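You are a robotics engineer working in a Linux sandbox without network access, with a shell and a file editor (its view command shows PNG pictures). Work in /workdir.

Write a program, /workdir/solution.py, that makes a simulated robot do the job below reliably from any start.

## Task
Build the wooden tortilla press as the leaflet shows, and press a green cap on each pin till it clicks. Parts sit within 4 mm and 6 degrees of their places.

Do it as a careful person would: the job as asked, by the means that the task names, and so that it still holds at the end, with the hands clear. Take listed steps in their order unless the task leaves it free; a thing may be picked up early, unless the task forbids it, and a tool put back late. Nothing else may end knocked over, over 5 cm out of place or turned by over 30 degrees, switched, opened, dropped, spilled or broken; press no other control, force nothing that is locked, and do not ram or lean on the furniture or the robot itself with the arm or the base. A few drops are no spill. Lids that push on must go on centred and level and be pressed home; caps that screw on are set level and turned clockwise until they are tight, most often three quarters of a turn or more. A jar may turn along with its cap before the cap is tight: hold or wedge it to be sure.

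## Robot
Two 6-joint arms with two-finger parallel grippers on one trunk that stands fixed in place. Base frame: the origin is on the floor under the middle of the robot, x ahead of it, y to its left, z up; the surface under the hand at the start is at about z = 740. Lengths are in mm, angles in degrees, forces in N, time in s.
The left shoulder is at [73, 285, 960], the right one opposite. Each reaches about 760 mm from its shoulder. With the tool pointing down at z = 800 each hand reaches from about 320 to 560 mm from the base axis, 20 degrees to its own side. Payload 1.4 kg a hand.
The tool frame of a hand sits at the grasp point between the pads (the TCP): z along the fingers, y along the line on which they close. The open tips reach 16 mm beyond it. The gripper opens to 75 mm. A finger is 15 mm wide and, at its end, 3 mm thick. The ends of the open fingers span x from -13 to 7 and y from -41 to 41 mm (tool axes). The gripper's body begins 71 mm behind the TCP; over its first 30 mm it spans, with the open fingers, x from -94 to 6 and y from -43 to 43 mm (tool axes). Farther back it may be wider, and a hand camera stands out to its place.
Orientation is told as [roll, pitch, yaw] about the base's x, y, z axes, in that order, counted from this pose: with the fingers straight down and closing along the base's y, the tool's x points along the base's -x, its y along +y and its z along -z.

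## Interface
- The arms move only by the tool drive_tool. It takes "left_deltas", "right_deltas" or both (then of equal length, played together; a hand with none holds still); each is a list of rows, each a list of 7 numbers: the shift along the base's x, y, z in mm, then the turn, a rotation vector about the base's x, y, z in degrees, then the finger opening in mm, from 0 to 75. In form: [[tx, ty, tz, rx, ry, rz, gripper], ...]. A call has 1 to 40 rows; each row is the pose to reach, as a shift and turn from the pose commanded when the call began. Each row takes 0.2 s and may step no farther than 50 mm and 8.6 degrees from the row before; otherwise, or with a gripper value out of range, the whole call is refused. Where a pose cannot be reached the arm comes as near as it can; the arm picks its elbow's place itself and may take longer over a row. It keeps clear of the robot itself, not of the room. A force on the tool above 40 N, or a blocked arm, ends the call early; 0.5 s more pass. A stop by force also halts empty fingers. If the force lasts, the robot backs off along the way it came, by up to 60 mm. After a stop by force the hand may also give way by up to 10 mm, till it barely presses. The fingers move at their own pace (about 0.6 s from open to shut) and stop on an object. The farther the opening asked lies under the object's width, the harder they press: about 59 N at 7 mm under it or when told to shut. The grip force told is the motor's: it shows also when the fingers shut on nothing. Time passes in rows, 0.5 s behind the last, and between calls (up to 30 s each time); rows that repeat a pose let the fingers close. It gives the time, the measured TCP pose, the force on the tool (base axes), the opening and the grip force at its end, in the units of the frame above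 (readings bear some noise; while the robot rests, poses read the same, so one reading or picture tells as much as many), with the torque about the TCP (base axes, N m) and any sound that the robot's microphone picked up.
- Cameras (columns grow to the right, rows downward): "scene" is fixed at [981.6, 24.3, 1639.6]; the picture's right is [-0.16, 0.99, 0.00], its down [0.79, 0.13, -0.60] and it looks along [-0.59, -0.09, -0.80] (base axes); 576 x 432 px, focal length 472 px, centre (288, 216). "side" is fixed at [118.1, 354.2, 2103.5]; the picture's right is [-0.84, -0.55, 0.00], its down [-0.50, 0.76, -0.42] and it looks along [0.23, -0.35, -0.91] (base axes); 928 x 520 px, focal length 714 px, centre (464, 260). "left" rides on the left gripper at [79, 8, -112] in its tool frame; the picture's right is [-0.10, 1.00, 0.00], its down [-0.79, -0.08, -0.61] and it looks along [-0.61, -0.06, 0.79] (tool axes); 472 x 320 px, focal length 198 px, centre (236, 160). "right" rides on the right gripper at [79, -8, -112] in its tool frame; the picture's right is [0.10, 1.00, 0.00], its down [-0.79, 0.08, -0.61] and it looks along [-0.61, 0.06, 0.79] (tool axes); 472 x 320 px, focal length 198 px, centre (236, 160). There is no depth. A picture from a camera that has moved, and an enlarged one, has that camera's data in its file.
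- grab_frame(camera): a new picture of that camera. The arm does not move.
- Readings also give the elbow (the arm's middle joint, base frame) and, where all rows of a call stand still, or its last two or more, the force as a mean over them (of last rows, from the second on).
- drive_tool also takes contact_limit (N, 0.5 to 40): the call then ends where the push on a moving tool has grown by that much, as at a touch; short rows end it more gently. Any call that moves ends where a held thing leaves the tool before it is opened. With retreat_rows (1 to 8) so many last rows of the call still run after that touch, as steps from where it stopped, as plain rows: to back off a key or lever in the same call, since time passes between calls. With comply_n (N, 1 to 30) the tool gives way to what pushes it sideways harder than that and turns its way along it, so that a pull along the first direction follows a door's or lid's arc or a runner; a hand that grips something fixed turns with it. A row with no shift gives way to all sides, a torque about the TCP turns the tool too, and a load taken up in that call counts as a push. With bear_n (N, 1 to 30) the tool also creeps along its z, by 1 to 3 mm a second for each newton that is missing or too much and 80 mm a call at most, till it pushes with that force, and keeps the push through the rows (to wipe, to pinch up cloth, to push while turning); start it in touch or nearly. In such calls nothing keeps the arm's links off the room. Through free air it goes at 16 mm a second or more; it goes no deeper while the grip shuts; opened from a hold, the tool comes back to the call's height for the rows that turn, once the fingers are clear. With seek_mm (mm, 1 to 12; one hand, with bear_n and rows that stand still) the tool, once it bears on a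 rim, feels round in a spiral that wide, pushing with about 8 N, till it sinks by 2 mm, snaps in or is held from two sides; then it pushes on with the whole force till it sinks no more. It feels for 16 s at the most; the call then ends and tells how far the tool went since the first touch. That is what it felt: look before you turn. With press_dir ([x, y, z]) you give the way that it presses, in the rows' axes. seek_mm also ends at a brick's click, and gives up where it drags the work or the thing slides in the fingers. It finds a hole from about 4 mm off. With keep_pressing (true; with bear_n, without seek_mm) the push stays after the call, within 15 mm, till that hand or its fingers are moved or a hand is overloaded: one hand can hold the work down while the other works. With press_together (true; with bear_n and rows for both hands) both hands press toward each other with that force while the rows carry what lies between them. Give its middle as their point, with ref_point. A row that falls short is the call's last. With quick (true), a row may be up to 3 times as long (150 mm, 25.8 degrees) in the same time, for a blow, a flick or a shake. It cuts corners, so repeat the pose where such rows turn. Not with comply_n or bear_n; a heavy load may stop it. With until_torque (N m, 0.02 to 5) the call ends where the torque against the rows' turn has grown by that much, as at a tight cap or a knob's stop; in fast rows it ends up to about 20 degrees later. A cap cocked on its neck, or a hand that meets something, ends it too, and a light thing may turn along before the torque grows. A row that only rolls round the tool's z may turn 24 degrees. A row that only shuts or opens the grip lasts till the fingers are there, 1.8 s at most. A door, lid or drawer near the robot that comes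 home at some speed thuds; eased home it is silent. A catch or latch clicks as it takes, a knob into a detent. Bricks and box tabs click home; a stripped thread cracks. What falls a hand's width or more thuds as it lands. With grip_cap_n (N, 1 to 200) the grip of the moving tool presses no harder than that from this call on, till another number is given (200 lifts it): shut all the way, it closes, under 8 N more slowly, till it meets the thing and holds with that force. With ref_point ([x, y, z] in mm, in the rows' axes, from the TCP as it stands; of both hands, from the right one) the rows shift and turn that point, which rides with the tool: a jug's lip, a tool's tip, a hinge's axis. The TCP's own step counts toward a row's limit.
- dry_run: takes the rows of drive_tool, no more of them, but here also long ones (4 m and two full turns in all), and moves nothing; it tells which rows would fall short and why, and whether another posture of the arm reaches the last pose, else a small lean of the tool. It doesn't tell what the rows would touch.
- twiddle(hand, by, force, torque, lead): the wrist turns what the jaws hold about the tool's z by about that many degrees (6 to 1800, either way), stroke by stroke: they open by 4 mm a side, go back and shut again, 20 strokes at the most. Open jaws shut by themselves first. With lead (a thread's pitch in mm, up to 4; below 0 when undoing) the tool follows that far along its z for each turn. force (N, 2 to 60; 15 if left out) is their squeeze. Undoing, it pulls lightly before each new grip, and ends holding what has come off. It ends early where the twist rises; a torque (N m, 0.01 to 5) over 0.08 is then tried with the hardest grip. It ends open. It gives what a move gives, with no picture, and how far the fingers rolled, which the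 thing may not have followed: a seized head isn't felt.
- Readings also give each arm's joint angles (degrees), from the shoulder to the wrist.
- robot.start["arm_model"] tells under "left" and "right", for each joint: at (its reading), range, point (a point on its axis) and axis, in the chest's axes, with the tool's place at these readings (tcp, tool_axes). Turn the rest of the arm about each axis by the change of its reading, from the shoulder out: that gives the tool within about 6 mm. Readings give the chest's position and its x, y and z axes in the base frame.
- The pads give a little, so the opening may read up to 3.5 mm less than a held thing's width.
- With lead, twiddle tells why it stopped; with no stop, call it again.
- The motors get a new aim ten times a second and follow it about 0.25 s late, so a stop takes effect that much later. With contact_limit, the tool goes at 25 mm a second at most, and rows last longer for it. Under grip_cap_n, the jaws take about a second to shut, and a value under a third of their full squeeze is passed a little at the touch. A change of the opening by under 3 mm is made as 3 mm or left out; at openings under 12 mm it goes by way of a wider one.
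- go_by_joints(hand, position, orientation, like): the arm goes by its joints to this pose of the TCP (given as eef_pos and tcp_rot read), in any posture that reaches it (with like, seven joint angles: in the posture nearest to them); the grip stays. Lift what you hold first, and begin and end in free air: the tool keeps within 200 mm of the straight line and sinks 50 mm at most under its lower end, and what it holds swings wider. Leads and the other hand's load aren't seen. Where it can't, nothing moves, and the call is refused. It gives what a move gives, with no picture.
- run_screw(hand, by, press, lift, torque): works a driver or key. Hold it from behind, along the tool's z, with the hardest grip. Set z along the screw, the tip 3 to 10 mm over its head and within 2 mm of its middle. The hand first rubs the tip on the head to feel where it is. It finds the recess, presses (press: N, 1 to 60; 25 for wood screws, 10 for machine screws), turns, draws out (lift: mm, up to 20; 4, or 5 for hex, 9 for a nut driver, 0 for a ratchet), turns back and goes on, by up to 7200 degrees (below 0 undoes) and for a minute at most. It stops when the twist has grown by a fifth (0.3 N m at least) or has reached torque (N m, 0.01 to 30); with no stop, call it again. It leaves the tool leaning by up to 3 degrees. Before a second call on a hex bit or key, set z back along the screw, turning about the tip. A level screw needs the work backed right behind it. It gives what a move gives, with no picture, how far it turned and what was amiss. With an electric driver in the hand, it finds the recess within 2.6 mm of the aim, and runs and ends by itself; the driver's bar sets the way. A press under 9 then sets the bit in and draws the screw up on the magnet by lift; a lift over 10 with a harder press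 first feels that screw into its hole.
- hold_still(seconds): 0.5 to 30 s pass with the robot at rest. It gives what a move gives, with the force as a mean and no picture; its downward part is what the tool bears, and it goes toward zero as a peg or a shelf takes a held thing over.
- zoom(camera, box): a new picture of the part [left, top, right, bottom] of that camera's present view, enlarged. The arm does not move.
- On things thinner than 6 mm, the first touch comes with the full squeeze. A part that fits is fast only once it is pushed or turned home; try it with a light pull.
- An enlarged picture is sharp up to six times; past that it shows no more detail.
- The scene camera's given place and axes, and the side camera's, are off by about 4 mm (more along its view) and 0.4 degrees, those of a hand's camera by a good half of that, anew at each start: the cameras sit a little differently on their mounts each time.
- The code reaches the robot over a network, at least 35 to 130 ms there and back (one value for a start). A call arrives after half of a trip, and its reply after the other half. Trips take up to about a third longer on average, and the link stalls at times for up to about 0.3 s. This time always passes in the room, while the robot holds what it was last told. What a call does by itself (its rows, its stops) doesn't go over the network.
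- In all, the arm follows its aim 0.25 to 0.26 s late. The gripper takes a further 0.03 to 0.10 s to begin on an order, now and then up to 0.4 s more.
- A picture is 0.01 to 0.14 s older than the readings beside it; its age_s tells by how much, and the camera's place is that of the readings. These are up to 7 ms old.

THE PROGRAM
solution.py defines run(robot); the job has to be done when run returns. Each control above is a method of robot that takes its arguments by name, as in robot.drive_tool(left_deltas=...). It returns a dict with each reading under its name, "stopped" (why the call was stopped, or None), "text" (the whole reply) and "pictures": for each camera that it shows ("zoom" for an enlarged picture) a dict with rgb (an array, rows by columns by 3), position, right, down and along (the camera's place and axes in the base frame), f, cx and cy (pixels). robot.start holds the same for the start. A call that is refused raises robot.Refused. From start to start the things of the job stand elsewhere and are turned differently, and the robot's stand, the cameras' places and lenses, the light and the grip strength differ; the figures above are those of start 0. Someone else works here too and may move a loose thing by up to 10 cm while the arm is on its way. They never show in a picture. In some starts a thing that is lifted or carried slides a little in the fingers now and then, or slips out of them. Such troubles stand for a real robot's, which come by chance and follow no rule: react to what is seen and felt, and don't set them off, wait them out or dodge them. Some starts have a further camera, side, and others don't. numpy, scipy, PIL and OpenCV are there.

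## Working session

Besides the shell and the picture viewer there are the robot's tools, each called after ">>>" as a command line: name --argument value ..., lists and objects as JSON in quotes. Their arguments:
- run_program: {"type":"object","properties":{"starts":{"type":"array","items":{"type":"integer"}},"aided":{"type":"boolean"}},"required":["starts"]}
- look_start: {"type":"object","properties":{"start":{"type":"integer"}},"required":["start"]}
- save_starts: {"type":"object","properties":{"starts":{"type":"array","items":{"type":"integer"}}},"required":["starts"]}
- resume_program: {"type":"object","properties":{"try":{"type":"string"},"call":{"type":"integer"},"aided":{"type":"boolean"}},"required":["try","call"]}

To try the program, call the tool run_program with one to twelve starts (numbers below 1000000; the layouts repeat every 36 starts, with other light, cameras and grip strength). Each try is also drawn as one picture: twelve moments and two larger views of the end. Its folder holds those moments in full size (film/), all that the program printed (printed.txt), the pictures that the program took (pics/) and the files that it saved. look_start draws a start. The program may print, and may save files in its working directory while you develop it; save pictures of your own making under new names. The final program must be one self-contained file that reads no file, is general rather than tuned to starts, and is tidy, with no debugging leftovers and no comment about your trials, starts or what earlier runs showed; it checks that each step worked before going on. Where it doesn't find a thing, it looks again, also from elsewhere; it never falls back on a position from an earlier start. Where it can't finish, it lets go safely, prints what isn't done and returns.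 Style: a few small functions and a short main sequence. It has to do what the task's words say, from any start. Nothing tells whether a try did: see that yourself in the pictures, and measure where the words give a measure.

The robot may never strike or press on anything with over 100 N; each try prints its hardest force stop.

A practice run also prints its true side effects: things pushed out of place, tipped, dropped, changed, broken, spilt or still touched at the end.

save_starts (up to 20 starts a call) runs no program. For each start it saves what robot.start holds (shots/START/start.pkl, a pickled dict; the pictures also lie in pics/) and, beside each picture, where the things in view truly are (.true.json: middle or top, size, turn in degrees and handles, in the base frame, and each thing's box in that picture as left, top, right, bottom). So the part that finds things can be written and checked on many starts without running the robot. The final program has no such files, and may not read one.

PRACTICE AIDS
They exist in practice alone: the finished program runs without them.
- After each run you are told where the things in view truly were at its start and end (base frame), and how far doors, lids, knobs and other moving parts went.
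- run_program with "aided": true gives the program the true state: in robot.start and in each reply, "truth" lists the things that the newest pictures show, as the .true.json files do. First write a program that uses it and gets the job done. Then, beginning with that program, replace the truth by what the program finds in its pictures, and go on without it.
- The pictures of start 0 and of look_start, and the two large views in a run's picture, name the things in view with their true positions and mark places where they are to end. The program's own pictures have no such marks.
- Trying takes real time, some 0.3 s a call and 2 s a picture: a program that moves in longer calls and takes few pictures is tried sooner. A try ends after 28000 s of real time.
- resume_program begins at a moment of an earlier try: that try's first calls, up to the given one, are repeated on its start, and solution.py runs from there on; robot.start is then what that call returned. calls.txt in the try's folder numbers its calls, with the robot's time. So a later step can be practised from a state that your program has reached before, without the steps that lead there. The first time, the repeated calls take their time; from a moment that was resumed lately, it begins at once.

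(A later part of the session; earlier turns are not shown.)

```bash
cd /workdir; cat lib/g_look.py lib/h_find.py lib/i_survey.py lib/j_plan.py
```

```text
# ---------------------------------------------------------------- looking

def take_bearings(rig, views):
    """Places a camera whose pose is still doubtful by the bed and the board."""
    camera, solids = views[0].camera, [rig.stage] + rig.placed()
    start, doubt = camera.local, camera.cov
    swivel(views[0], [rig.stage])
    camera.cov = spread(np.sqrt(np.diag(doubt)[:3]) + 5, 1)
    fit(views[:1], [rig.stage], [camera], solids)
    camera.cov = spread(3, 0.5)
    share, count = agreement(fit(views, [rig.stage], [camera], solids, (0.5, 0.1)), rig.stage)
    if share > 0.55 and count > 100:
        camera.cov = inv(inv(camera.cov) + inv(doubt))
        return True
    camera.local, camera.cov = start, doubt
    return False


def observe(rig, views, parts=()):
    """Fits the cameras and the given parts to the views; returns the agreement for each view and body."""
    cameras = list(dict.fromkeys([view.camera for view in views] + [part.parent for part in parts if part.parent]))
    found = fit(views, [rig.stage, *parts], cameras + list(parts), [rig.stage] + rig.placed())
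    for arm in rig.arms:
        if arm.camera in cameras:
            arm.learn()
    for camera in rig.fixed:
        if camera in cameras:
            camera.cov = camera.cov + spread(0.1, 0.01)
    return found


def sight(rig, camera, points):
    """The share of the points that the camera can see now."""
    view = View(rig.lenses[camera.name], camera)
    solids = [rig.stage] + rig.placed() + rig.blockers(camera)
    return np.mean(view.holds(*view.project(points)) & (first_hit(camera.T[:3, 3], points, solids, 1) > 0.97))


def inspect(rig, arm, parts, point, span, helpers=True):
    """Measures the parts closely, with the arm's camera and with the fixed ones that see the point."""
    views = [rig.snap(arm.camera), rig.snap(arm.camera, point, span)]
    for camera in rig.fixed if helpers else ():
        if sight(rig, camera, point + grid(*[(-20, 20)] * 2, (10, 30))) > 0.4:
            views.append(rig.snap(camera, point, span))
    return observe(rig, views, parts)


def vantage(rig, arm, point, distance, side=Z):
    """The cost and the posture from which the arm's camera sees the point best, from about that side."""
    back = unit(side + RANDOM.normal(0, 0.5, (1500, 3)))
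    right = unit(np.cross(back, RANDOM.normal(size=back.shape)))
    eyes = pose(point + back * distance * RANDOM.uniform(0.9, 1.2, (len(back), 1)))
    eyes[:, :3, :3] = np.stack([right, np.cross(right, back), -back], -1)
    postures = arm.solve(eyes @ spin(X, -17) @ inv(arm.mount))
    costs = strain(postures) + 4 * (1 - back @ unit(side)) + np.nan_to_num(norm(postures - arm.q, axis=1)) / 150
    best = np.argsort(costs)[:min(60, np.isfinite(costs).sum())]
    for k in best[room_along(rig, arm, postures[best]) > 25] if len(best) else ():
        if first_hit(eyes[k, :3, 3], point[None], rig.placed() + rig.other(arm).solids())[0] > 0.85:
            return costs[k], postures[k]
    return np.inf, None


def overview(rig, point, span, distance=340, side=Z, arms=None):
    """Views of the surroundings of a point from the better placed of the arms, fit to keep."""
    offers = [(*vantage(rig, arm, point, distance, side), arm) for arm in arms or rig.arms]
    _, posture, arm = min(offers, key=lambda offer: offer[0])
    if posture is None:
        return []
    travel(rig, arm, posture)
    views = [rig.snap(arm.camera), rig.snap(arm.camera, point, span)]
    if np.diag(arm.camera.cov)[3:].max() < 0.6:
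        observe(rig, views)
    elif take_bearings(rig, views):
        arm.learn()
    else:
        return []
    for view in views:
        view.camera = Body(arm.name, None, arm.camera.T, arm.camera.cov)
    return views


# ---------------------------------------------------------------- finding things

WAYS = np.vstack([Z, spin(Z, np.arange(8) * 22.5)[:, :3, 0]])
FLIPS = pose(turn=[0 * X, 180 * X, 180 * Y, 180 * Z])


def likeness(colours, hue):
    """How well colours match a hue, which is given by the logarithms of red and of blue over green."""
    logs = np.log(colours + 12)
    return np.exp(-0.5 * sum(((logs[..., k] - logs[..., 1] - mean) / width) ** 2 for k, (mean, width) in zip((0, 2), hue)))


def clue_maps(view, known, hue, blur):
    """For each pixel, how clearly an unexplained edge runs by along each of the WAYS, and how well the hue fits."""
    unexplained = np.ones(view.size[::-1], np.float32)
    for body in known:
        _, pixels, _, normals, _, _ = outline(view, body, visible_edges(view, body, known, 3))
        lines = np.stack([pixels + normals[:, ::-1] * (-k, k) for k in (-2.5, 2.5)], 1)
        cv2.polylines(unexplained, list(np.int32(lines)), False, 0, 3)
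    columns, rows = np.meshgrid(*(np.float32(np.arange(n) - c) for n, c in zip(view.size, view.centre)))
    normals = [(rows * z - view.f * y, view.f * x - columns * z) for x, y, z in (WAYS @ view.camera.T[:3, :3]).tolist()]
    maps = [edges - 0.7 * cv2.blur(edges, (int(12 * blur),) * 2) for edges in edge_maps(view, normals, blur, unexplained)]
    return np.dstack(maps + [likeness(view.image, hue)])


def free_depth(view, pixels, bodies):
    """How far the view reaches at each pixel before it meets one of the bodies."""
    blocks = grid(*(np.arange(2, n + 2, 4) for n in view.size))
    ends = carry(view.camera.T, np.c_[(blocks - view.centre) / view.f, np.ones(len(blocks))])
    depths = first_hit(view.camera.T[:3, 3], ends, bodies + view.blockers, 1).reshape(-1, (view.size[1] + 3) // 4)
    return depths[pixels[:, 0] // 4, pixels[:, 1] // 4]


def evidence(views, known, hue, cells, size):
    """For each cell of space, the mean clues from those views in which nothing hides it."""
    total, count = np.zeros((len(cells), len(WAYS) + 1), np.float32), np.full((len(cells), 1), 0.5, np.float32)
    for view in views:
        pixels, depth = view.project(cells)
        seen = np.flatnonzero(view.holds(pixels, depth, 2))
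        pixels = pixels[seen].astype(int)
        clear = depth[seen] < free_depth(view, pixels, known) + 2 * size
        if clear.any():
            maps = clue_maps(view, known, hue, 0.5 * size * view.f / np.median(depth[seen]))
            total[seen[clear]] += maps[pixels[clear, 1], pixels[clear, 0]]
            count[seen[clear]] += 1
    return total / count


def floor_under(points, bodies):
    """The height of the highest of the bodies at each point's place."""
    floor = np.full(len(points), -np.inf)
    for body in bodies:
        local = carry(inv(body.T), points)[:, :2]
        for low, high in body.shape.boxes:
            inside = ((local > low[:2]) & (local < high[:2])).all(1)
            floor[inside] = np.maximum(floor[inside], body.T[2, 3] + high[2])
    return floor


def candidates(views, known, thing, rests, places, size, most):
    """The poses, among the resting poses at the places, that the views bear out best."""
    shape = thing.shape
    chosen = np.unique(np.c_[shape.points // (3 * size), shape.edge], axis=0, return_index=True)[1]
    chosen = chosen[::len(chosen) // 70 + 1]
    ways = np.abs(shape.along[chosen] @ rests[:, :3, :3].swapaxes(1, 2) @ WAYS.T).argmax(-1)
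    ways = np.c_[ways, np.full((len(rests), len(shape.core)), len(WAYS))]
    points = np.round(carry(rests, np.vstack([shape.points[chosen], shape.core])) / size).astype(int)
    steps = np.round(places / size).astype(int)
    low, high = steps.min(0) + points.min((0, 1)), steps.max(0) + points.max((0, 1)) + 1
    cells = (np.indices(high - low).reshape(3, -1).T + low) * size
    clues, strides = evidence(views, known, thing.hue, cells, size).T.ravel(), np.cumprod([1, *(high - low)[:0:-1]])[::-1]
    starts, scores = (steps - low) @ strides, []
    for shifts in points @ strides + ways * len(cells):
        edges, hues = (sum(clues[starts + k] for k in some) / len(some) for some in np.split(shifts, [len(chosen)]))
        scores.append(edges * (hues + 0.1))
    scores = np.array(scores)
    for _ in range(most):
        rest, place = np.unravel_index(scores.argmax(), scores.shape)
        yield moved(rests[rest], places[place])
        alike = np.sum(np.abs(np.sum(rests * rests[rest], 1)[:, :3]), 1) > 2.85
        scores[np.ix_(alike, np.abs(steps - steps[place]).max(1) <= 3)] = -1


def audition(views, known, part, T, leeway):
    """Fits a copy of the part, starting from T; returns how well it does, and the copy."""
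    axes = np.kron(np.eye(2), T[:3, :3])
    trial = Body(part.name, part.shape, T, axes.T @ leeway @ axes)
    found = fit(views, [trial], [trial], known + [trial], (1, 0.4, 0.15, 0.05))
    (share, count), (holes, rims) = agreement(found, trial), agreement(found, trial, True)
    merit = share * count / (count + 20) + 0.2 * (holes - 0.4) * rims / (rims + 10)
    core, hues = carry(trial.T, part.shape.core), [0]
    for view in views:
        pixels, depth = view.project(core)
        seen = view.holds(pixels, depth) & (first_hit(view.camera.T[:3, 3], core, known + view.blockers, 1) > 1)
        hues.extend(likeness(view.image[tuple(pixels[seen, ::-1].astype(int).T)], part.hue))
    sunk = clearance([Body(part.name, part.shape, trial.T[None])], known)[0] < -3
    return merit * min(1, 0.5 + np.mean(hues)) * (not sunk), trial


def find(rig, part, views, middle, reach):
    """Looks for the part within reach of the middle, resting or else leaning; returns whether it is there."""
    known, size = [rig.stage] + [other for other in rig.placed() if other is not part], part.grain
    places = middle + grid(*(np.arange(-r, r, size) for r in reach), [0])
    places[:, 2] = floor_under(places, [rig.stage] + rig.furniture)
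    places = places[np.isfinite(places[:, 2])]
    for rests, leeway in ((part.rests, spread((size, size, 2), (2, 2, 8))), (part.leans, spread(6, 8))):
        turned = (spin(Z, np.arange(0, 360, part.yaw_step))[:, None] @ rests).reshape(-1, 4, 4)
        trials = [audition(views, known, part, T, leeway) for T in candidates(views, known, part, turned, places, size, 8)]
        best = max(trials, key=lambda trial: trial[0])[1]
        trials += [audition(views, known, part, best.T @ flip, leeway) for flip in FLIPS]
        merit, best = max(trials, key=lambda trial: trial[0])
        note(part.name, np.array([t[0] for t in trials]))
        if merit > 0.6:
            part.parent, part.local, part.cov = None, best.local, best.cov
            return True
    return False


def find_stage(rig):
    """Finds the board and the bed with the fixed cameras, and places these cameras by them."""
    places, yaws = grid(np.arange(300, 700, 6), np.arange(-400, 400, 6), [752]), spin(Z, np.arange(-8, 9, 1.5))
    for swing in (0, -35, 20):
        rig.drive({arm: steps(arm, arm.aim, PARKED + (swing, 0, 0, 0, 0, 0)) for arm in rig.arms})
        views, trials = [rig.snap(camera) for camera in rig.fixed], []
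        for view in views:
            for T in candidates([view], [], rig.stage, yaws, places, 6, 3):
                trial = Body('stage', rig.stage.shape, T, spread((6, 6, 3), (0.4, 0.4, 1)))
                share, count = agreement(fit([view], [trial], [trial]), trial)
                trials.append(((share - 0.45) * count, pose([*trial.T[:2, 3], 752], rotvec(trial.T) * Z)))
        merit, rig.stage.local = max(trials, key=lambda trial: trial[0])
        if merit > 30:
            middle = rig.stage.T[:3, 3]
            rig.fixed = [v.camera for v in views if take_bearings(rig, [v, rig.snap(v.camera, middle, 400)])]
            rig.furniture = [Body('table', Shape([((-260, -900, -100), (600, 500, -12))], pitch=999), rig.stage.T)]
            return
    raise Setback('the press bed is not to be seen')


def survey(rig):
    """Views of the whole work place, taken from above whatever may stand there."""
    unknown = [((-260, -700, 0), (200, 450, 105)), ((130, -400, 0), (500, 400, 140)), ((220, -400, 0), (500, 400, 260))]
    rig.furniture.append(Body('unknown', Shape(unknown, pitch=999), rig.stage.T))
    spots = carry(rig.stage.T, [(-60, -250, 0), (-60, 0, 0), (-60, 250, 0)])
    views = [rig.snap(camera, spot, 520) for camera in rig.fixed for spot in spots]
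    for arm, spots in ((rig.right, [(0, -100), (-130, -130), (-130, -370), (100, -400), (120, -150)]),
                       (rig.left, [(0, 60), (-140, 120), (0, 290), (130, 60)])):
        for x, y in spots:
            views += overview(rig, carry(rig.stage.T, [(x, y, 20)])[0], 250, arms=[arm])
        travel(rig, arm, PARKED)
    rig.furniture.pop()
    return views


# ---------------------------------------------------------------- planning

BACK = pose(-45 * Z)  # where the tool stands before it takes hold and after it lets go
LIFT = 45 * Z
SLACK = 13  # by which the fingers open wider than what they take


def reach_costs(rig, part, poses, ways_out):
    """For each pose of the part, each arm and each grip: how hard it is to hold it there, to come and to go."""
    tools = poses[:, None] @ part.grips
    corners = np.vstack([grid(*box.T) for box in gripper_shape(40).boxes])
    lowest = (tools[..., 2, :3] @ corners.T).min(-1) + tools[..., 2, 3]
    floors = floor_under(poses[:, :3, 3], [rig.stage] + rig.furniture)
    possible = lowest > np.r_[floors[0] - 20, floors[1:]][:, None]
    costs = np.full((len(poses), 2, len(part.grips)), np.inf)
    for side, arm in enumerate(rig.arms):
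        stages = tools, tools @ BACK, moved(tools, ways_out[:, None])
        costs[:, side][possible] = sum(strain(arm.solve(T[possible])) for T in stages) / 2
    return costs


def crowding(rig, arm, part, T, grip, way_out):
    """A cost that rises as the room for the arm runs out when it holds the part at T."""
    tool, things = T @ part.grips[grip], [thing for thing in rig.things() if thing is not part]
    shut = arm.solids(arm.solve(moved(tool, np.outer((0, 0.2, 0.5, 1), way_out))), part.widths[grip])
    wide = arm.solids(arm.solve(np.array([tool, tool @ pose(-20 * Z), tool @ BACK])), part.widths[grip] + SLACK)
    room = min(clearance(shut, things).min(), clearance(wide, things).min())
    return 1.5 / room if room > 0.4 else np.inf


def resting_places(rig, part, count=400):
    """Poses in which the part can be put down on the board or the bed, clear of the rest."""
    places = carry(rig.stage.T, RANDOM.uniform((-190, -370, 0), (70, 370, 0), (8 * count, 3)))
    places[:, 2] = floor_under(places, [rig.stage])
    poses = pose(places, np.outer(RANDOM.uniform(0, 360, len(places)), Z)) @ RANDOM.choice(part.rests, len(places))
    feet = carry(poses, part.shape.middle + part.shape.half * grid(*[(-0.7, 0.7)] * 3))
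    poses = poses[(np.abs(floor_under(feet.reshape(-1, 3), [rig.stage]).reshape(-1, 8) - places[:, 2:]) < 1).all(1)]
    poses = poses[clearance([Body('', part.shape, moved(poses, 6 * Z))], [rig.stage]) > 5]
    return poses[clearance([Body('', part.shape, poses)], [p for p in rig.placed() if p is not part]) > 12][:count]


def cheapest_chain(costs, seats):
    """The cheapest list of (pose, arm, grip) from the first pose to a seat, by way of the other poses."""
    onward = np.where(seats, 0, np.inf)
    for _ in range(3):
        carried = (costs + onward[:, None, None]).min(0)
        onward = np.where(seats, 0, 3 + (costs + carried).min((1, 2)))
        onward[0] = np.inf
    carried, chain, at = (costs + onward[:, None, None]).min(0), [], 0
    while not seats[at] and np.isfinite((costs[at] + carried).min()) and len(chain) < 8:
        side, grip = np.unravel_index((costs[at] + carried).argmin(), carried.shape)
        chain += [(at, side, grip), (at := (costs[:, side, grip] + onward).argmin(), side, grip)]
    return chain if seats[at] else []


@dataclasses.dataclass
class Move:
    """A part is taken with a grip and brought to a pose, which is its seat or a place to change hands."""
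    part: Part
    arm: Arm
    grip: int
    target: np.ndarray
    final: bool
    cost: float


def plan(rig, part, seats, way_out):
    """The first move of the cheapest way to bring the part to one of the seats."""
    poses = np.concatenate([[part.T], seats, resting_places(rig, part)])
    is_seat = np.isin(np.arange(len(poses)) - 1, range(len(seats)))
    ways_out = np.where(is_seat[:, None], way_out, LIFT)
    costs = reach_costs(rig, part, poses, ways_out) + is_seat[:, None, None] * part.costs + 0.6
    checked = set()
    while len(checked) < 1500 and (chain := cheapest_chain(costs, is_seat)):
        if checked.issuperset(chain):
            at, side, grip = chain[1]
            cost = sum(costs[link] + 1.5 for link in chain)
            note('plan', part.name, cost, [(int(a), int(s), int(g)) for a, s, g in chain], len(checked))
            return Move(part, rig.arms[side], grip, poses[at], is_seat[at], cost)
        for at, side, grip in set(chain) - checked:
            costs[at, side, grip] += crowding(rig, rig.arms[side], part, poses[at], grip, ways_out[at]) - 0.6
        checked.update(chain)
    return None
```

```bash
cd /workdir; cat load.py logtools.py mkviews.py mkworld.py t10.py t11.py devlog.py xd.py xcommon.py xc.py dry.py
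```

```text
import sys,pickle,glob,json,time,os
for f in sorted(glob.glob('lib/[a-y]*.py'),key=lambda f:f.replace('b2_','c2_').replace('c_','c1_')): exec(compile(open(f).read(),f,'exec'))
from mont import mont
from logtools import *
np.set_printoptions(precision=2,suppress=True,linewidth=200)
def things(n):
    T={}
    for f in glob.glob(f'shots/{n%36}/pics/*.true.json'):
        for t in json.load(open(f))['things']: T[(t['name'],tuple(t.get('centre',t.get('top',[]))))]=t
    return list(T.values())
def draw(v,bodies,sc=1,solids=None):
    im=cv2.resize(v.rgb,None,fx=sc,fy=sc,interpolation=cv2.INTER_CUBIC)
    for b in bodies:
        k=visible_edges(v,b,solids or bodies);u=(outline(v,b,k)[1]*sc).astype(int);im[u[:,1],u[:,0]]=(0,255,255)
    return im
class Stub:
    def __init__(s,n): s.start=pickle.load(open(f'shots/{n}/start.pkl','rb'))
def cached(run):
    rig,views=pickle.load(open(f'cache/{run}.pkl','rb'))
    for v in views: v.image=cv2.GaussianBlur(v.rgb.astype(np.float32),(0,0),.7)
    n=int(run.split('start')[1]);th=things(n);bed=np.array([t['centre'] for t in th if t['name']=='press bed'][0])-(0,0,14)
    for t in th: t['p']=carry(rig.stage.T,[np.array(t.get('centre',(0,0,0)))-bed])[0]
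    return rig,views,th
RUNS=sorted(os.path.basename(f)[:-4] for f in glob.glob('cache/0*.pkl'))
def note(*a): print(*[round(float(x),2) if isinstance(x,(float,np.floating)) else x for x in a])
import pickle,cv2,glob,os,numpy as np
def folder(run): return (glob.glob(f'runs/{run}') or sorted(glob.glob(f'runs/{run}*')))[-1]
def _unpack(d):
    d=dict(d)
    if d.get('pictures'): d['pictures']={k:dict(p,rgb=cv2.imread(p['file'])[...,::-1].copy()) for k,p in d['pictures'].items()}
    return d
def readlog(run):
    D=folder(run);f=open(D+'/log.pkl','rb');start=pickle.load(f);L=[]
    while True:
        try: n,k,r=pickle.load(f)
        except (EOFError,pickle.UnpicklingError): break
        L.append((n,k,r))
    files=sorted(glob.glob(D+'/pics/*.png'),key=lambda f:-int(os.path.basename(f).split('_')[0]))
    first=[f for f in files if os.path.basename(f).startswith('000')];files=[f for f in files if f not in first]
    for k,p in (start.get('pictures') or {}).items(): p['file']=f'{D}/pics/000_{k}.png'
    for n,k,r in L:
        if not isinstance(r,str):
            for k,p in (r.get('pictures') or {}).items(): p['file']=files.pop() if files else None
    return _unpack(start),L
class EndOfLog(BaseException): pass
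class Replay:
    replaying=True
    class Refused(Exception): pass
    def __init__(s,run,upto=None): s.start,s.L=readlog(run);s.i=0;s.run=run;s.upto=upto or len(s.L)
    def __getattr__(s,n):
        def call(**k):
            if s.i>=s.upto: raise EndOfLog(s.i)
            m,kk,r=s.L[s.i];s.i+=1
            if m!=n or kk.get('camera')!=k.get('camera'): raise EndOfLog(f'diverged at {s.i}: {m} vs {n}')
            if isinstance(r,str): raise s.Refused(r)
            return _unpack(r)
        return call
exec(open('load.py').read())
for run in sys.argv[1:]:
    RANDOM=np.random.default_rng(0);r=Replay(run);rig=Rig(r);find_stage(rig);views=survey(rig);rig.robot=None
    for v in views: v.image=None
    pickle.dump((rig,views),open(f'cache/{run}.pkl','wb'))
exec(open('load.py').read())
def note(*a): pass
for run in sys.argv[1:]:
    rig,views,th=cached(run);S=rig.stage.T
    rig.parts=[make_leaflet(),make_lid(),make_lever(),make_pin(),make_pin(),make_cap(),make_cap()]+[make_post(*a) for a in [('tall',99.8,DARK)]*2+[('short',74.6,LIGHT)]*2]
    out=[]
    for p in rig.parts:
        ok=find(rig,p,views,*((carry(S,[(260,0,0)])[0],(100,250)) if p.name=='leaflet' else (carry(S,[(0,-50,0)])[0],(240,480))))
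        if not ok: out.append('MISSING '+p.name);continue
        c=carry(p.T,[p.shape.middle])[0];m=[x['p']-c for x in th if {'pin':'hinge'}.get(p.name,p.name) in x['name']]
        if p.name!='leaflet': out.append(round(float(min(map(norm,m))),1))
    print(run,out);pickle.dump((S,[p.local for p in rig.parts]),open(f'cache/w{run}.pkl','wb'))
exec(open('load.py').read())
import cProfile,pstats;PR=cProfile.Profile();PR.enable()
for run in sys.argv[1:] or RUNS:
    rig,views,th=cached(run);S=rig.stage.T;T=S;rig.stage=Part('stage',stage_shape(),DARK,[0*X]);rig.stage.local=S
    rig.parts=[make_leaflet(),make_lid(),make_lever(),make_pin(),make_pin(),make_cap(),make_cap()]+[make_post(*a) for a in [('tall',99.8,DARK)]*2+[('short',74.6,LIGHT)]*2]
    print(run)
    for p in rig.parts:
        t=time.time();ok=find(rig,p,views,*((carry(S,[(260,0,0)])[0],(100,250)) if p.name=='leaflet' else (carry(S,[(0,-50,0)])[0],(240,480))))
        if not ok: print('   MISSING',p.name);continue
        c=carry(p.T,[(p.shape.skin.max(0)+p.shape.skin.min(0))/2])[0];m=[x['p']-c for x in th if {'pin':'hinge'}.get(p.name,p.name) in x['name']]
        print('   ',p.name,min(m,key=norm) if m else c,rotvec(p.T),round(time.time()-t,1))
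    mont([draw(v,rig.placed(),1,rig.placed()+[rig.stage]) for v in views[:3]],3,f'cache/{run}.png')
PR.disable()
if os.environ.get('P'): pstats.Stats(PR).sort_stats('tottime').print_stats(14)
exec(open('load.py').read())
N=[];note=lambda *a:N.append(a)
for run in sys.argv[1:] or RUNS:
    rig,views,th=cached(run);S,L=pickle.load(open(f'cache/w{run}.pkl','rb'))
    rig.parts=P=[make_leaflet(),make_lid(),make_lever(),make_pin(),make_pin(),make_cap(),make_cap()]+[make_post(*a) for a in [('tall',99.8,DARK)]*2+[('short',74.6,LIGHT)]*2]
    for p,l in zip(P,L): p.local=l
    R=spin(X,np.array([0,15,30]));print(run,S[:2,3].round())
    jobs=[(P[7],[pose((21.8,-112,54.1))],35*Z),(P[8],[pose((-21.8,-112,54.1))],35*Z),(P[9],[pose((21.8,112,41.5))],35*Z),(P[10],[pose((-21.8,112,41.5))],35*Z),(P[1],[pose((0,0,28))],45*Z),
      (P[3],pose((-6,112,61.3))@R,-75*X),(P[2],[pose((0,11.5,86))],45*Z),(P[4],pose((-6,-112,86.3))@R,-75*X),(P[5],pose((42,112,61.3))@R,20*X),(P[6],pose((42,-112,86.3))@R,20*X)]
    for p,seats,w in jobs:
        if p.local is None: p.local=S@seats[0];continue
        t=time.time();m=plan(rig,p,S@np.array(seats),w)
        print('   ',p.name,*((round(m.cost,1),*N[-1][3:]) if m else ('NONE',)),round(time.time()-t,1));p.local=S@seats[0]
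import pickle as _pickle
class _Logged:
    def __init__(s,r):
        s._r=r;s.start=r.start;s.Refused=r.Refused;s._f=open('log.pkl','wb');_pickle.dump(s._pack(r.start),s._f)
    def _pack(s,d):
        d=dict(d)
        if d.get('pictures'): d['pictures']={k:dict(p,rgb=None) for k,p in d['pictures'].items()}
        return d
    def __getattr__(s,n):
        def call(**k):
            try: r=getattr(s._r,n)(**k)
            except s._r.Refused as e:
                _pickle.dump((n,k,str(e)),s._f);s._f.flush();raise
            _pickle.dump((n,k,s._pack(r)),s._f);s._f.flush();return r
        return call
_notes=[None]
def note(*a):
    if _notes[0] is None: _notes[0]=open(globals().get('NOTES','notes.txt'),'w')
    with np.printoptions(precision=2,suppress=True,linewidth=250): print(*[round(float(x),2) if isinstance(x,(float,np.floating)) else x for x in a],file=_notes[0],flush=True)
_run=run
def run(robot): _run(robot if type(robot).__name__=='Replay' else _Logged(robot))
def run(robot):
    rig=Rig(robot);find_stage(rig);note(gap(np.eye(4),rig.stage.T),[c.name for c in rig.fixed])
    views=survey(rig);note(len(views))
    for v in views: note(v.camera.name,np.sqrt(np.diag(v.camera.cov)),agreement(fit([v],[rig.stage],[Body('x',None,np.eye(4),np.eye(6))],doubts=[0]),[rig.stage]))
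    import os;note(os.getcwd(),os.path.exists('/workdir/build.sh'))
def truth(robot,name): return [t for t in robot.start['truth'] if name in t['name']]
def down(p,turn=(0,0,0)): return pose(p,turn)@spin(Y,180)
def extra(r): return [l for l in r['text'].split('\n') if not l.startswith(('left_','right_','chest','time')) and 'joints allow' not in l]
def sd(b): return np.sqrt(np.diag(b.cov))
def setup0(robot):
    rig=Rig(robot);B=rig.bed=pose((542,-95,752))
    rig.landmarks=[Body('bed',bed_shape(),B),Body('board',board_shape(),B)]
    rig.furniture=[Body('table',Shape([((-250,-900,-100),(500,450,-12)),((140,-300,-12),(400,300,260))],pitch=1000),B)]
    def add(p,c,yaw): p.local=pose(c,(0,0,yaw));p.cov=spread((.5,.5,.1),(.1,.1,.5));rig.parts.append(p);return p
    add(make_post('short',74.6),(322.9,-274.3,789.4),-80);add(make_post('short',74.6),(625.1,-337.1,789.4),4)
    add(make_post('tall',99.8),(381,-235.2,802),6.2);add(make_post('tall',99.8),(625.1,-265.1,802),0)
    add(make_lid(),(567.8,233.2,752),94.75);add(make_lever(),(386.9,-23.5,764),0)
    for y in(-305,-375): add(make_pin(),(485,y,762),0)
    for y in(-305,-375): add(make_cap(),(386,y,762),0)
    for a in rig.arms: a.grip=75.
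    return rig
def calibrate(rig):
    rig.drive({x:steps(x,x.aim,PARKED) for x in rig.arms})
    for c in rig.fixed:
        v=[rig.snap(c,rig.bed[:3,3]+(-60,0,0),700),rig.snap(c,rig.bed[:3,3],330)];note(c.name,take_bearings(rig,c,v),sd(c))
    for a in rig.arms:
        for p,t in (((-170,-120*a.sign,200),(0,-10,-20*a.sign)),((-120,-70*a.sign,150),(10*a.sign,-25,30*a.sign)),((-200,-150*a.sign,130),(-15*a.sign,-15,60*a.sign))):
            p=np.array(p)+rig.bed[:3,3]+(0,120*(a.sign<0),0);q=a.solve(down(p,t))
            if np.isinf(strain(q)): note('skip');continue
            travel(rig,a,q);v=[rig.snap(a.camera)]
            if sd(a.camera)[3:].max()>.8: ok=take_bearings(rig,a.camera,v);a.learn()
            else: ok=agreement(observe(rig,v),rig.landmarks)
            note(a.name,ok,sd(a.camera))
        travel(rig,a,PARKED)
def take(rig,a,part,k):
    G=part.grips[k];a.grip=part.widths[k]+18.
    travel(rig,a,a.solve(part.T@G@pose((0,0,-45))));part.cov=spread((2,2,.2),(.2,.2,2));T0=part.T
    f=inspect(rig,a,[part],part.T[:3,3],110);note('pre',gap(T0,part.T),sd(part),agreement(f,[part]),agreement(f,rig.landmarks))
    glide(rig,a,part.T@G);note(' arrive',gap(a.tool,part.T@G));ok=settle(rig,a,part.T@G,within=(1.5,1,1.5));note(' settled',ok,gap(a.tool,part.T@G))
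    set_grip(rig,a,0,5);note(' width',a.width)
    g=gap(G,inv(part.T)@a.tool);g[[1,3,5]]=0;part.local=a.tool@inv(nudge(G,g));part.attach(a.camera);a.held=part;part.cov=spread(1.5,1.5)
    glide(rig,a,moved(a.tool,(0,0,40))@pose((0,0,-10)),pace=8);L=part.local
    f=inspect(rig,a,[part],part.T[:3,3],110);note(' held',gap(L,part.local),sd(part),agreement(f,[part]),gap(G,inv(a.grasp())))
def choose(rig,a,part,goals,ok):
    best=(np.inf,)
    for k in np.flatnonzero(ok):
        for g in goals:
            T=np.array([part.T,moved(part.T,40*Z),g,moved(g,55*Z)])@part.grips[k];q=a.solve(T);c=strain(q).sum()+abs(part.tilts[k]-15)/60+part.widths[k]/30
            if c<best[0] and clearance(a.solids(q,part.widths[k]+18),rig.obstacles(a,part)).min()>1.5: best=(c,k,g)
    note('choose',best[:2],part.tilts[best[1]],part.widths[best[1]]);return best[1:]
def run(robot):
    rig=setup0(robot);calibrate(rig);a=rig.right
    for n,(part,x) in enumerate(((rig.parts[3],21.8),(rig.parts[2],-21.8))):
        H=99.8;goal=rig.bed@pose((x,-112,4.2+H/2));k,goal=choose(rig,a,part,[goal,goal@spin(Z,180)],(part.tilts>=0)&(part.tilts<45))
        take(rig,a,part,k)
        foot=pose((0,0,-H/2))@pose(turn=rotvec(inv(goal)));mouth=rig.bed@pose((x,-112,28))
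        travel(rig,a,a.solve(moved(mouth,30*Z)@inv(foot)@inv(a.grasp())))
        def look(tag):
            part.cov=part.cov+spread(.3,.3);L=part.local;f=inspect(rig,a,[part],mouth[:3,3]+20*Z,100);note(tag,'foot',gap(mouth,part.T@foot),'shift in hand',gap(L,part.local),agreement(f,[part])[0],agreement(f,rig.landmarks)[0])
        look('hover')
        if n==0:
            T=moved(mouth,(1.5,-1.5,4));glide(rig,a,T,a.grasp()@foot);note(settle(rig,a,T,a.grasp()@foot));look('above')
            r=rig.take(robot.drive_tool(right_deltas=[[0,0,0,0,0,0,0]]*3,bear_n=8,seek_mm=6,press_dir=[0,0,-1]));note(extra(r),r['time'],r['right_force']);look('seek')
            a.aim=a.q+a.give(a.q,np.array(r['right_force'])*-1,HERE)
            set_grip(rig,a,30);part.attach(None);a.held=None;look('free')
            glide(rig,a,a.tool@pose((0,0,-50)));look('away');r=rig.take(robot.go_by_joints(hand='right',position=(np.array(r['right_eef_pos'])+(-40,0,80)).tolist(),orientation=r['right_tcp_rot']));note(extra(r),r['right_force']);a.aim=a.q
        else:
            s=np.array([1,1]);corner=pose((*(s*(7,10.8)),0));tilt=pose(turn=(-7*s[1],9*s[0],0));tip=lambda:a.grasp()@foot@corner
            T=mouth@corner@pose((-2*s[0],-2*s[1],3))@tilt;glide(rig,a,T,tip());note(settle(rig,a,T,tip(),within=(1,1,1.5)),gap(T,a.tool@tip()));look('above')
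            def st(tag,r): note(tag,gap(mouth@corner,a.tool@tip()),r['right_force'])
            st('down',glide(rig,a,moved(T,-5*Z),tip(),np.array([0,0,-2.]),pace=2))
            st('bias',glide(rig,a,mouth@corner@pose((0,0,-3))@tilt,tip(),np.array([2.5*s[0],2.5*s[1],-3.]),pace=1));look('bias')
            st('upright',glide(rig,a,mouth@corner@pose((0,0,-6)),tip(),np.array([1*s[0],1*s[1],-4.]),pace=3));look('up')
            for z in(-14,-22,-24): st('deep',glide(rig,a,mouth@corner@pose((0,0,z)),tip(),np.array([0,0,-4.]),pace=3))
            look('deep');glide(rig,a,a.tool);set_grip(rig,a,28);part.attach(None);a.held=None;look('free')
            glide(rig,a,a.tool@pose((0,0,-50)));look('away')
# kinematic stand-in for catching plain bugs before a real run
import sys,pickle,numpy as np,time
src=open('solution.py').read();G={'NOTES':'/tmp/notes.txt'};exec(compile(src,'solution.py','exec'),G);globals().update({k:G[k] for k in('pose','rotvec','Arm','inv','Rotation')})
class Replay:
    class Refused(Exception): pass
    def __init__(s,n):
        s.start=pickle.load(open(f'shots/{n}/start.pkl','rb'));s.A={h:Arm(h,s.start) for h in('left','right')};s.C={h:a.ideal_tool(a.q) for h,a in s.A.items()};s.w=dict(left=75,right=75);s.n=0;s.rows=0
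    def reply(s):
        r=dict(s.start,text='',pictures={})
        for h,a in s.A.items():
            C=s.C[h];r[h+'_eef_pos']=C[:3,3];r[h+'_tcp_rot']=Rotation.from_matrix(C[:3,:3]*(-1,1,-1)).as_euler('xyz',degrees=True);r[h+'_joint angles']=np.insert(a.solve(C),2,0);r[h+'_width']=s.w[h]
        return r
    def drive_tool(s,**k):
        s.n+=1
        for h in s.A:
            if h+'_deltas' in k:
                D=np.array(k[h+'_deltas'],float);P=pose(D[:,:3],D[:,3:6]);P0=np.concatenate([[np.eye(4)],P[:-1]]);s.rows+=len(D)
                assert np.linalg.norm(P[:,:3,3]-P0[:,:3,3],axis=1).max()<50 and np.linalg.norm(rotvec(P@inv(P0)),axis=1).max()<8.6,'row too long'
                d=D[-1];C=s.C[h];s.C[h]=pose(C[:3,3]+d[:3])@pose(turn=d[3:6])@pose(turn=rotvec(C));s.w[h]=d[6] or 14
        return s.reply()
    def go_by_joints(s,**k): return s.reply()
    def grab_frame(s,camera): p=s.start['pictures'][camera];return dict(pictures={camera:dict(p,rgb=p['rgb']*(camera in('scene','side')))})
    def zoom(s,camera,box): p=s.start['pictures'][camera];return dict(pictures={'zoom':dict(p,rgb=p['rgb']*(camera in('scene','side')))})
r=Replay(int(sys.argv[1]));t=time.time();G['run'](r);print(r.n,'calls',r.rows,'rows',round(time.time()-t,1),'s')
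```

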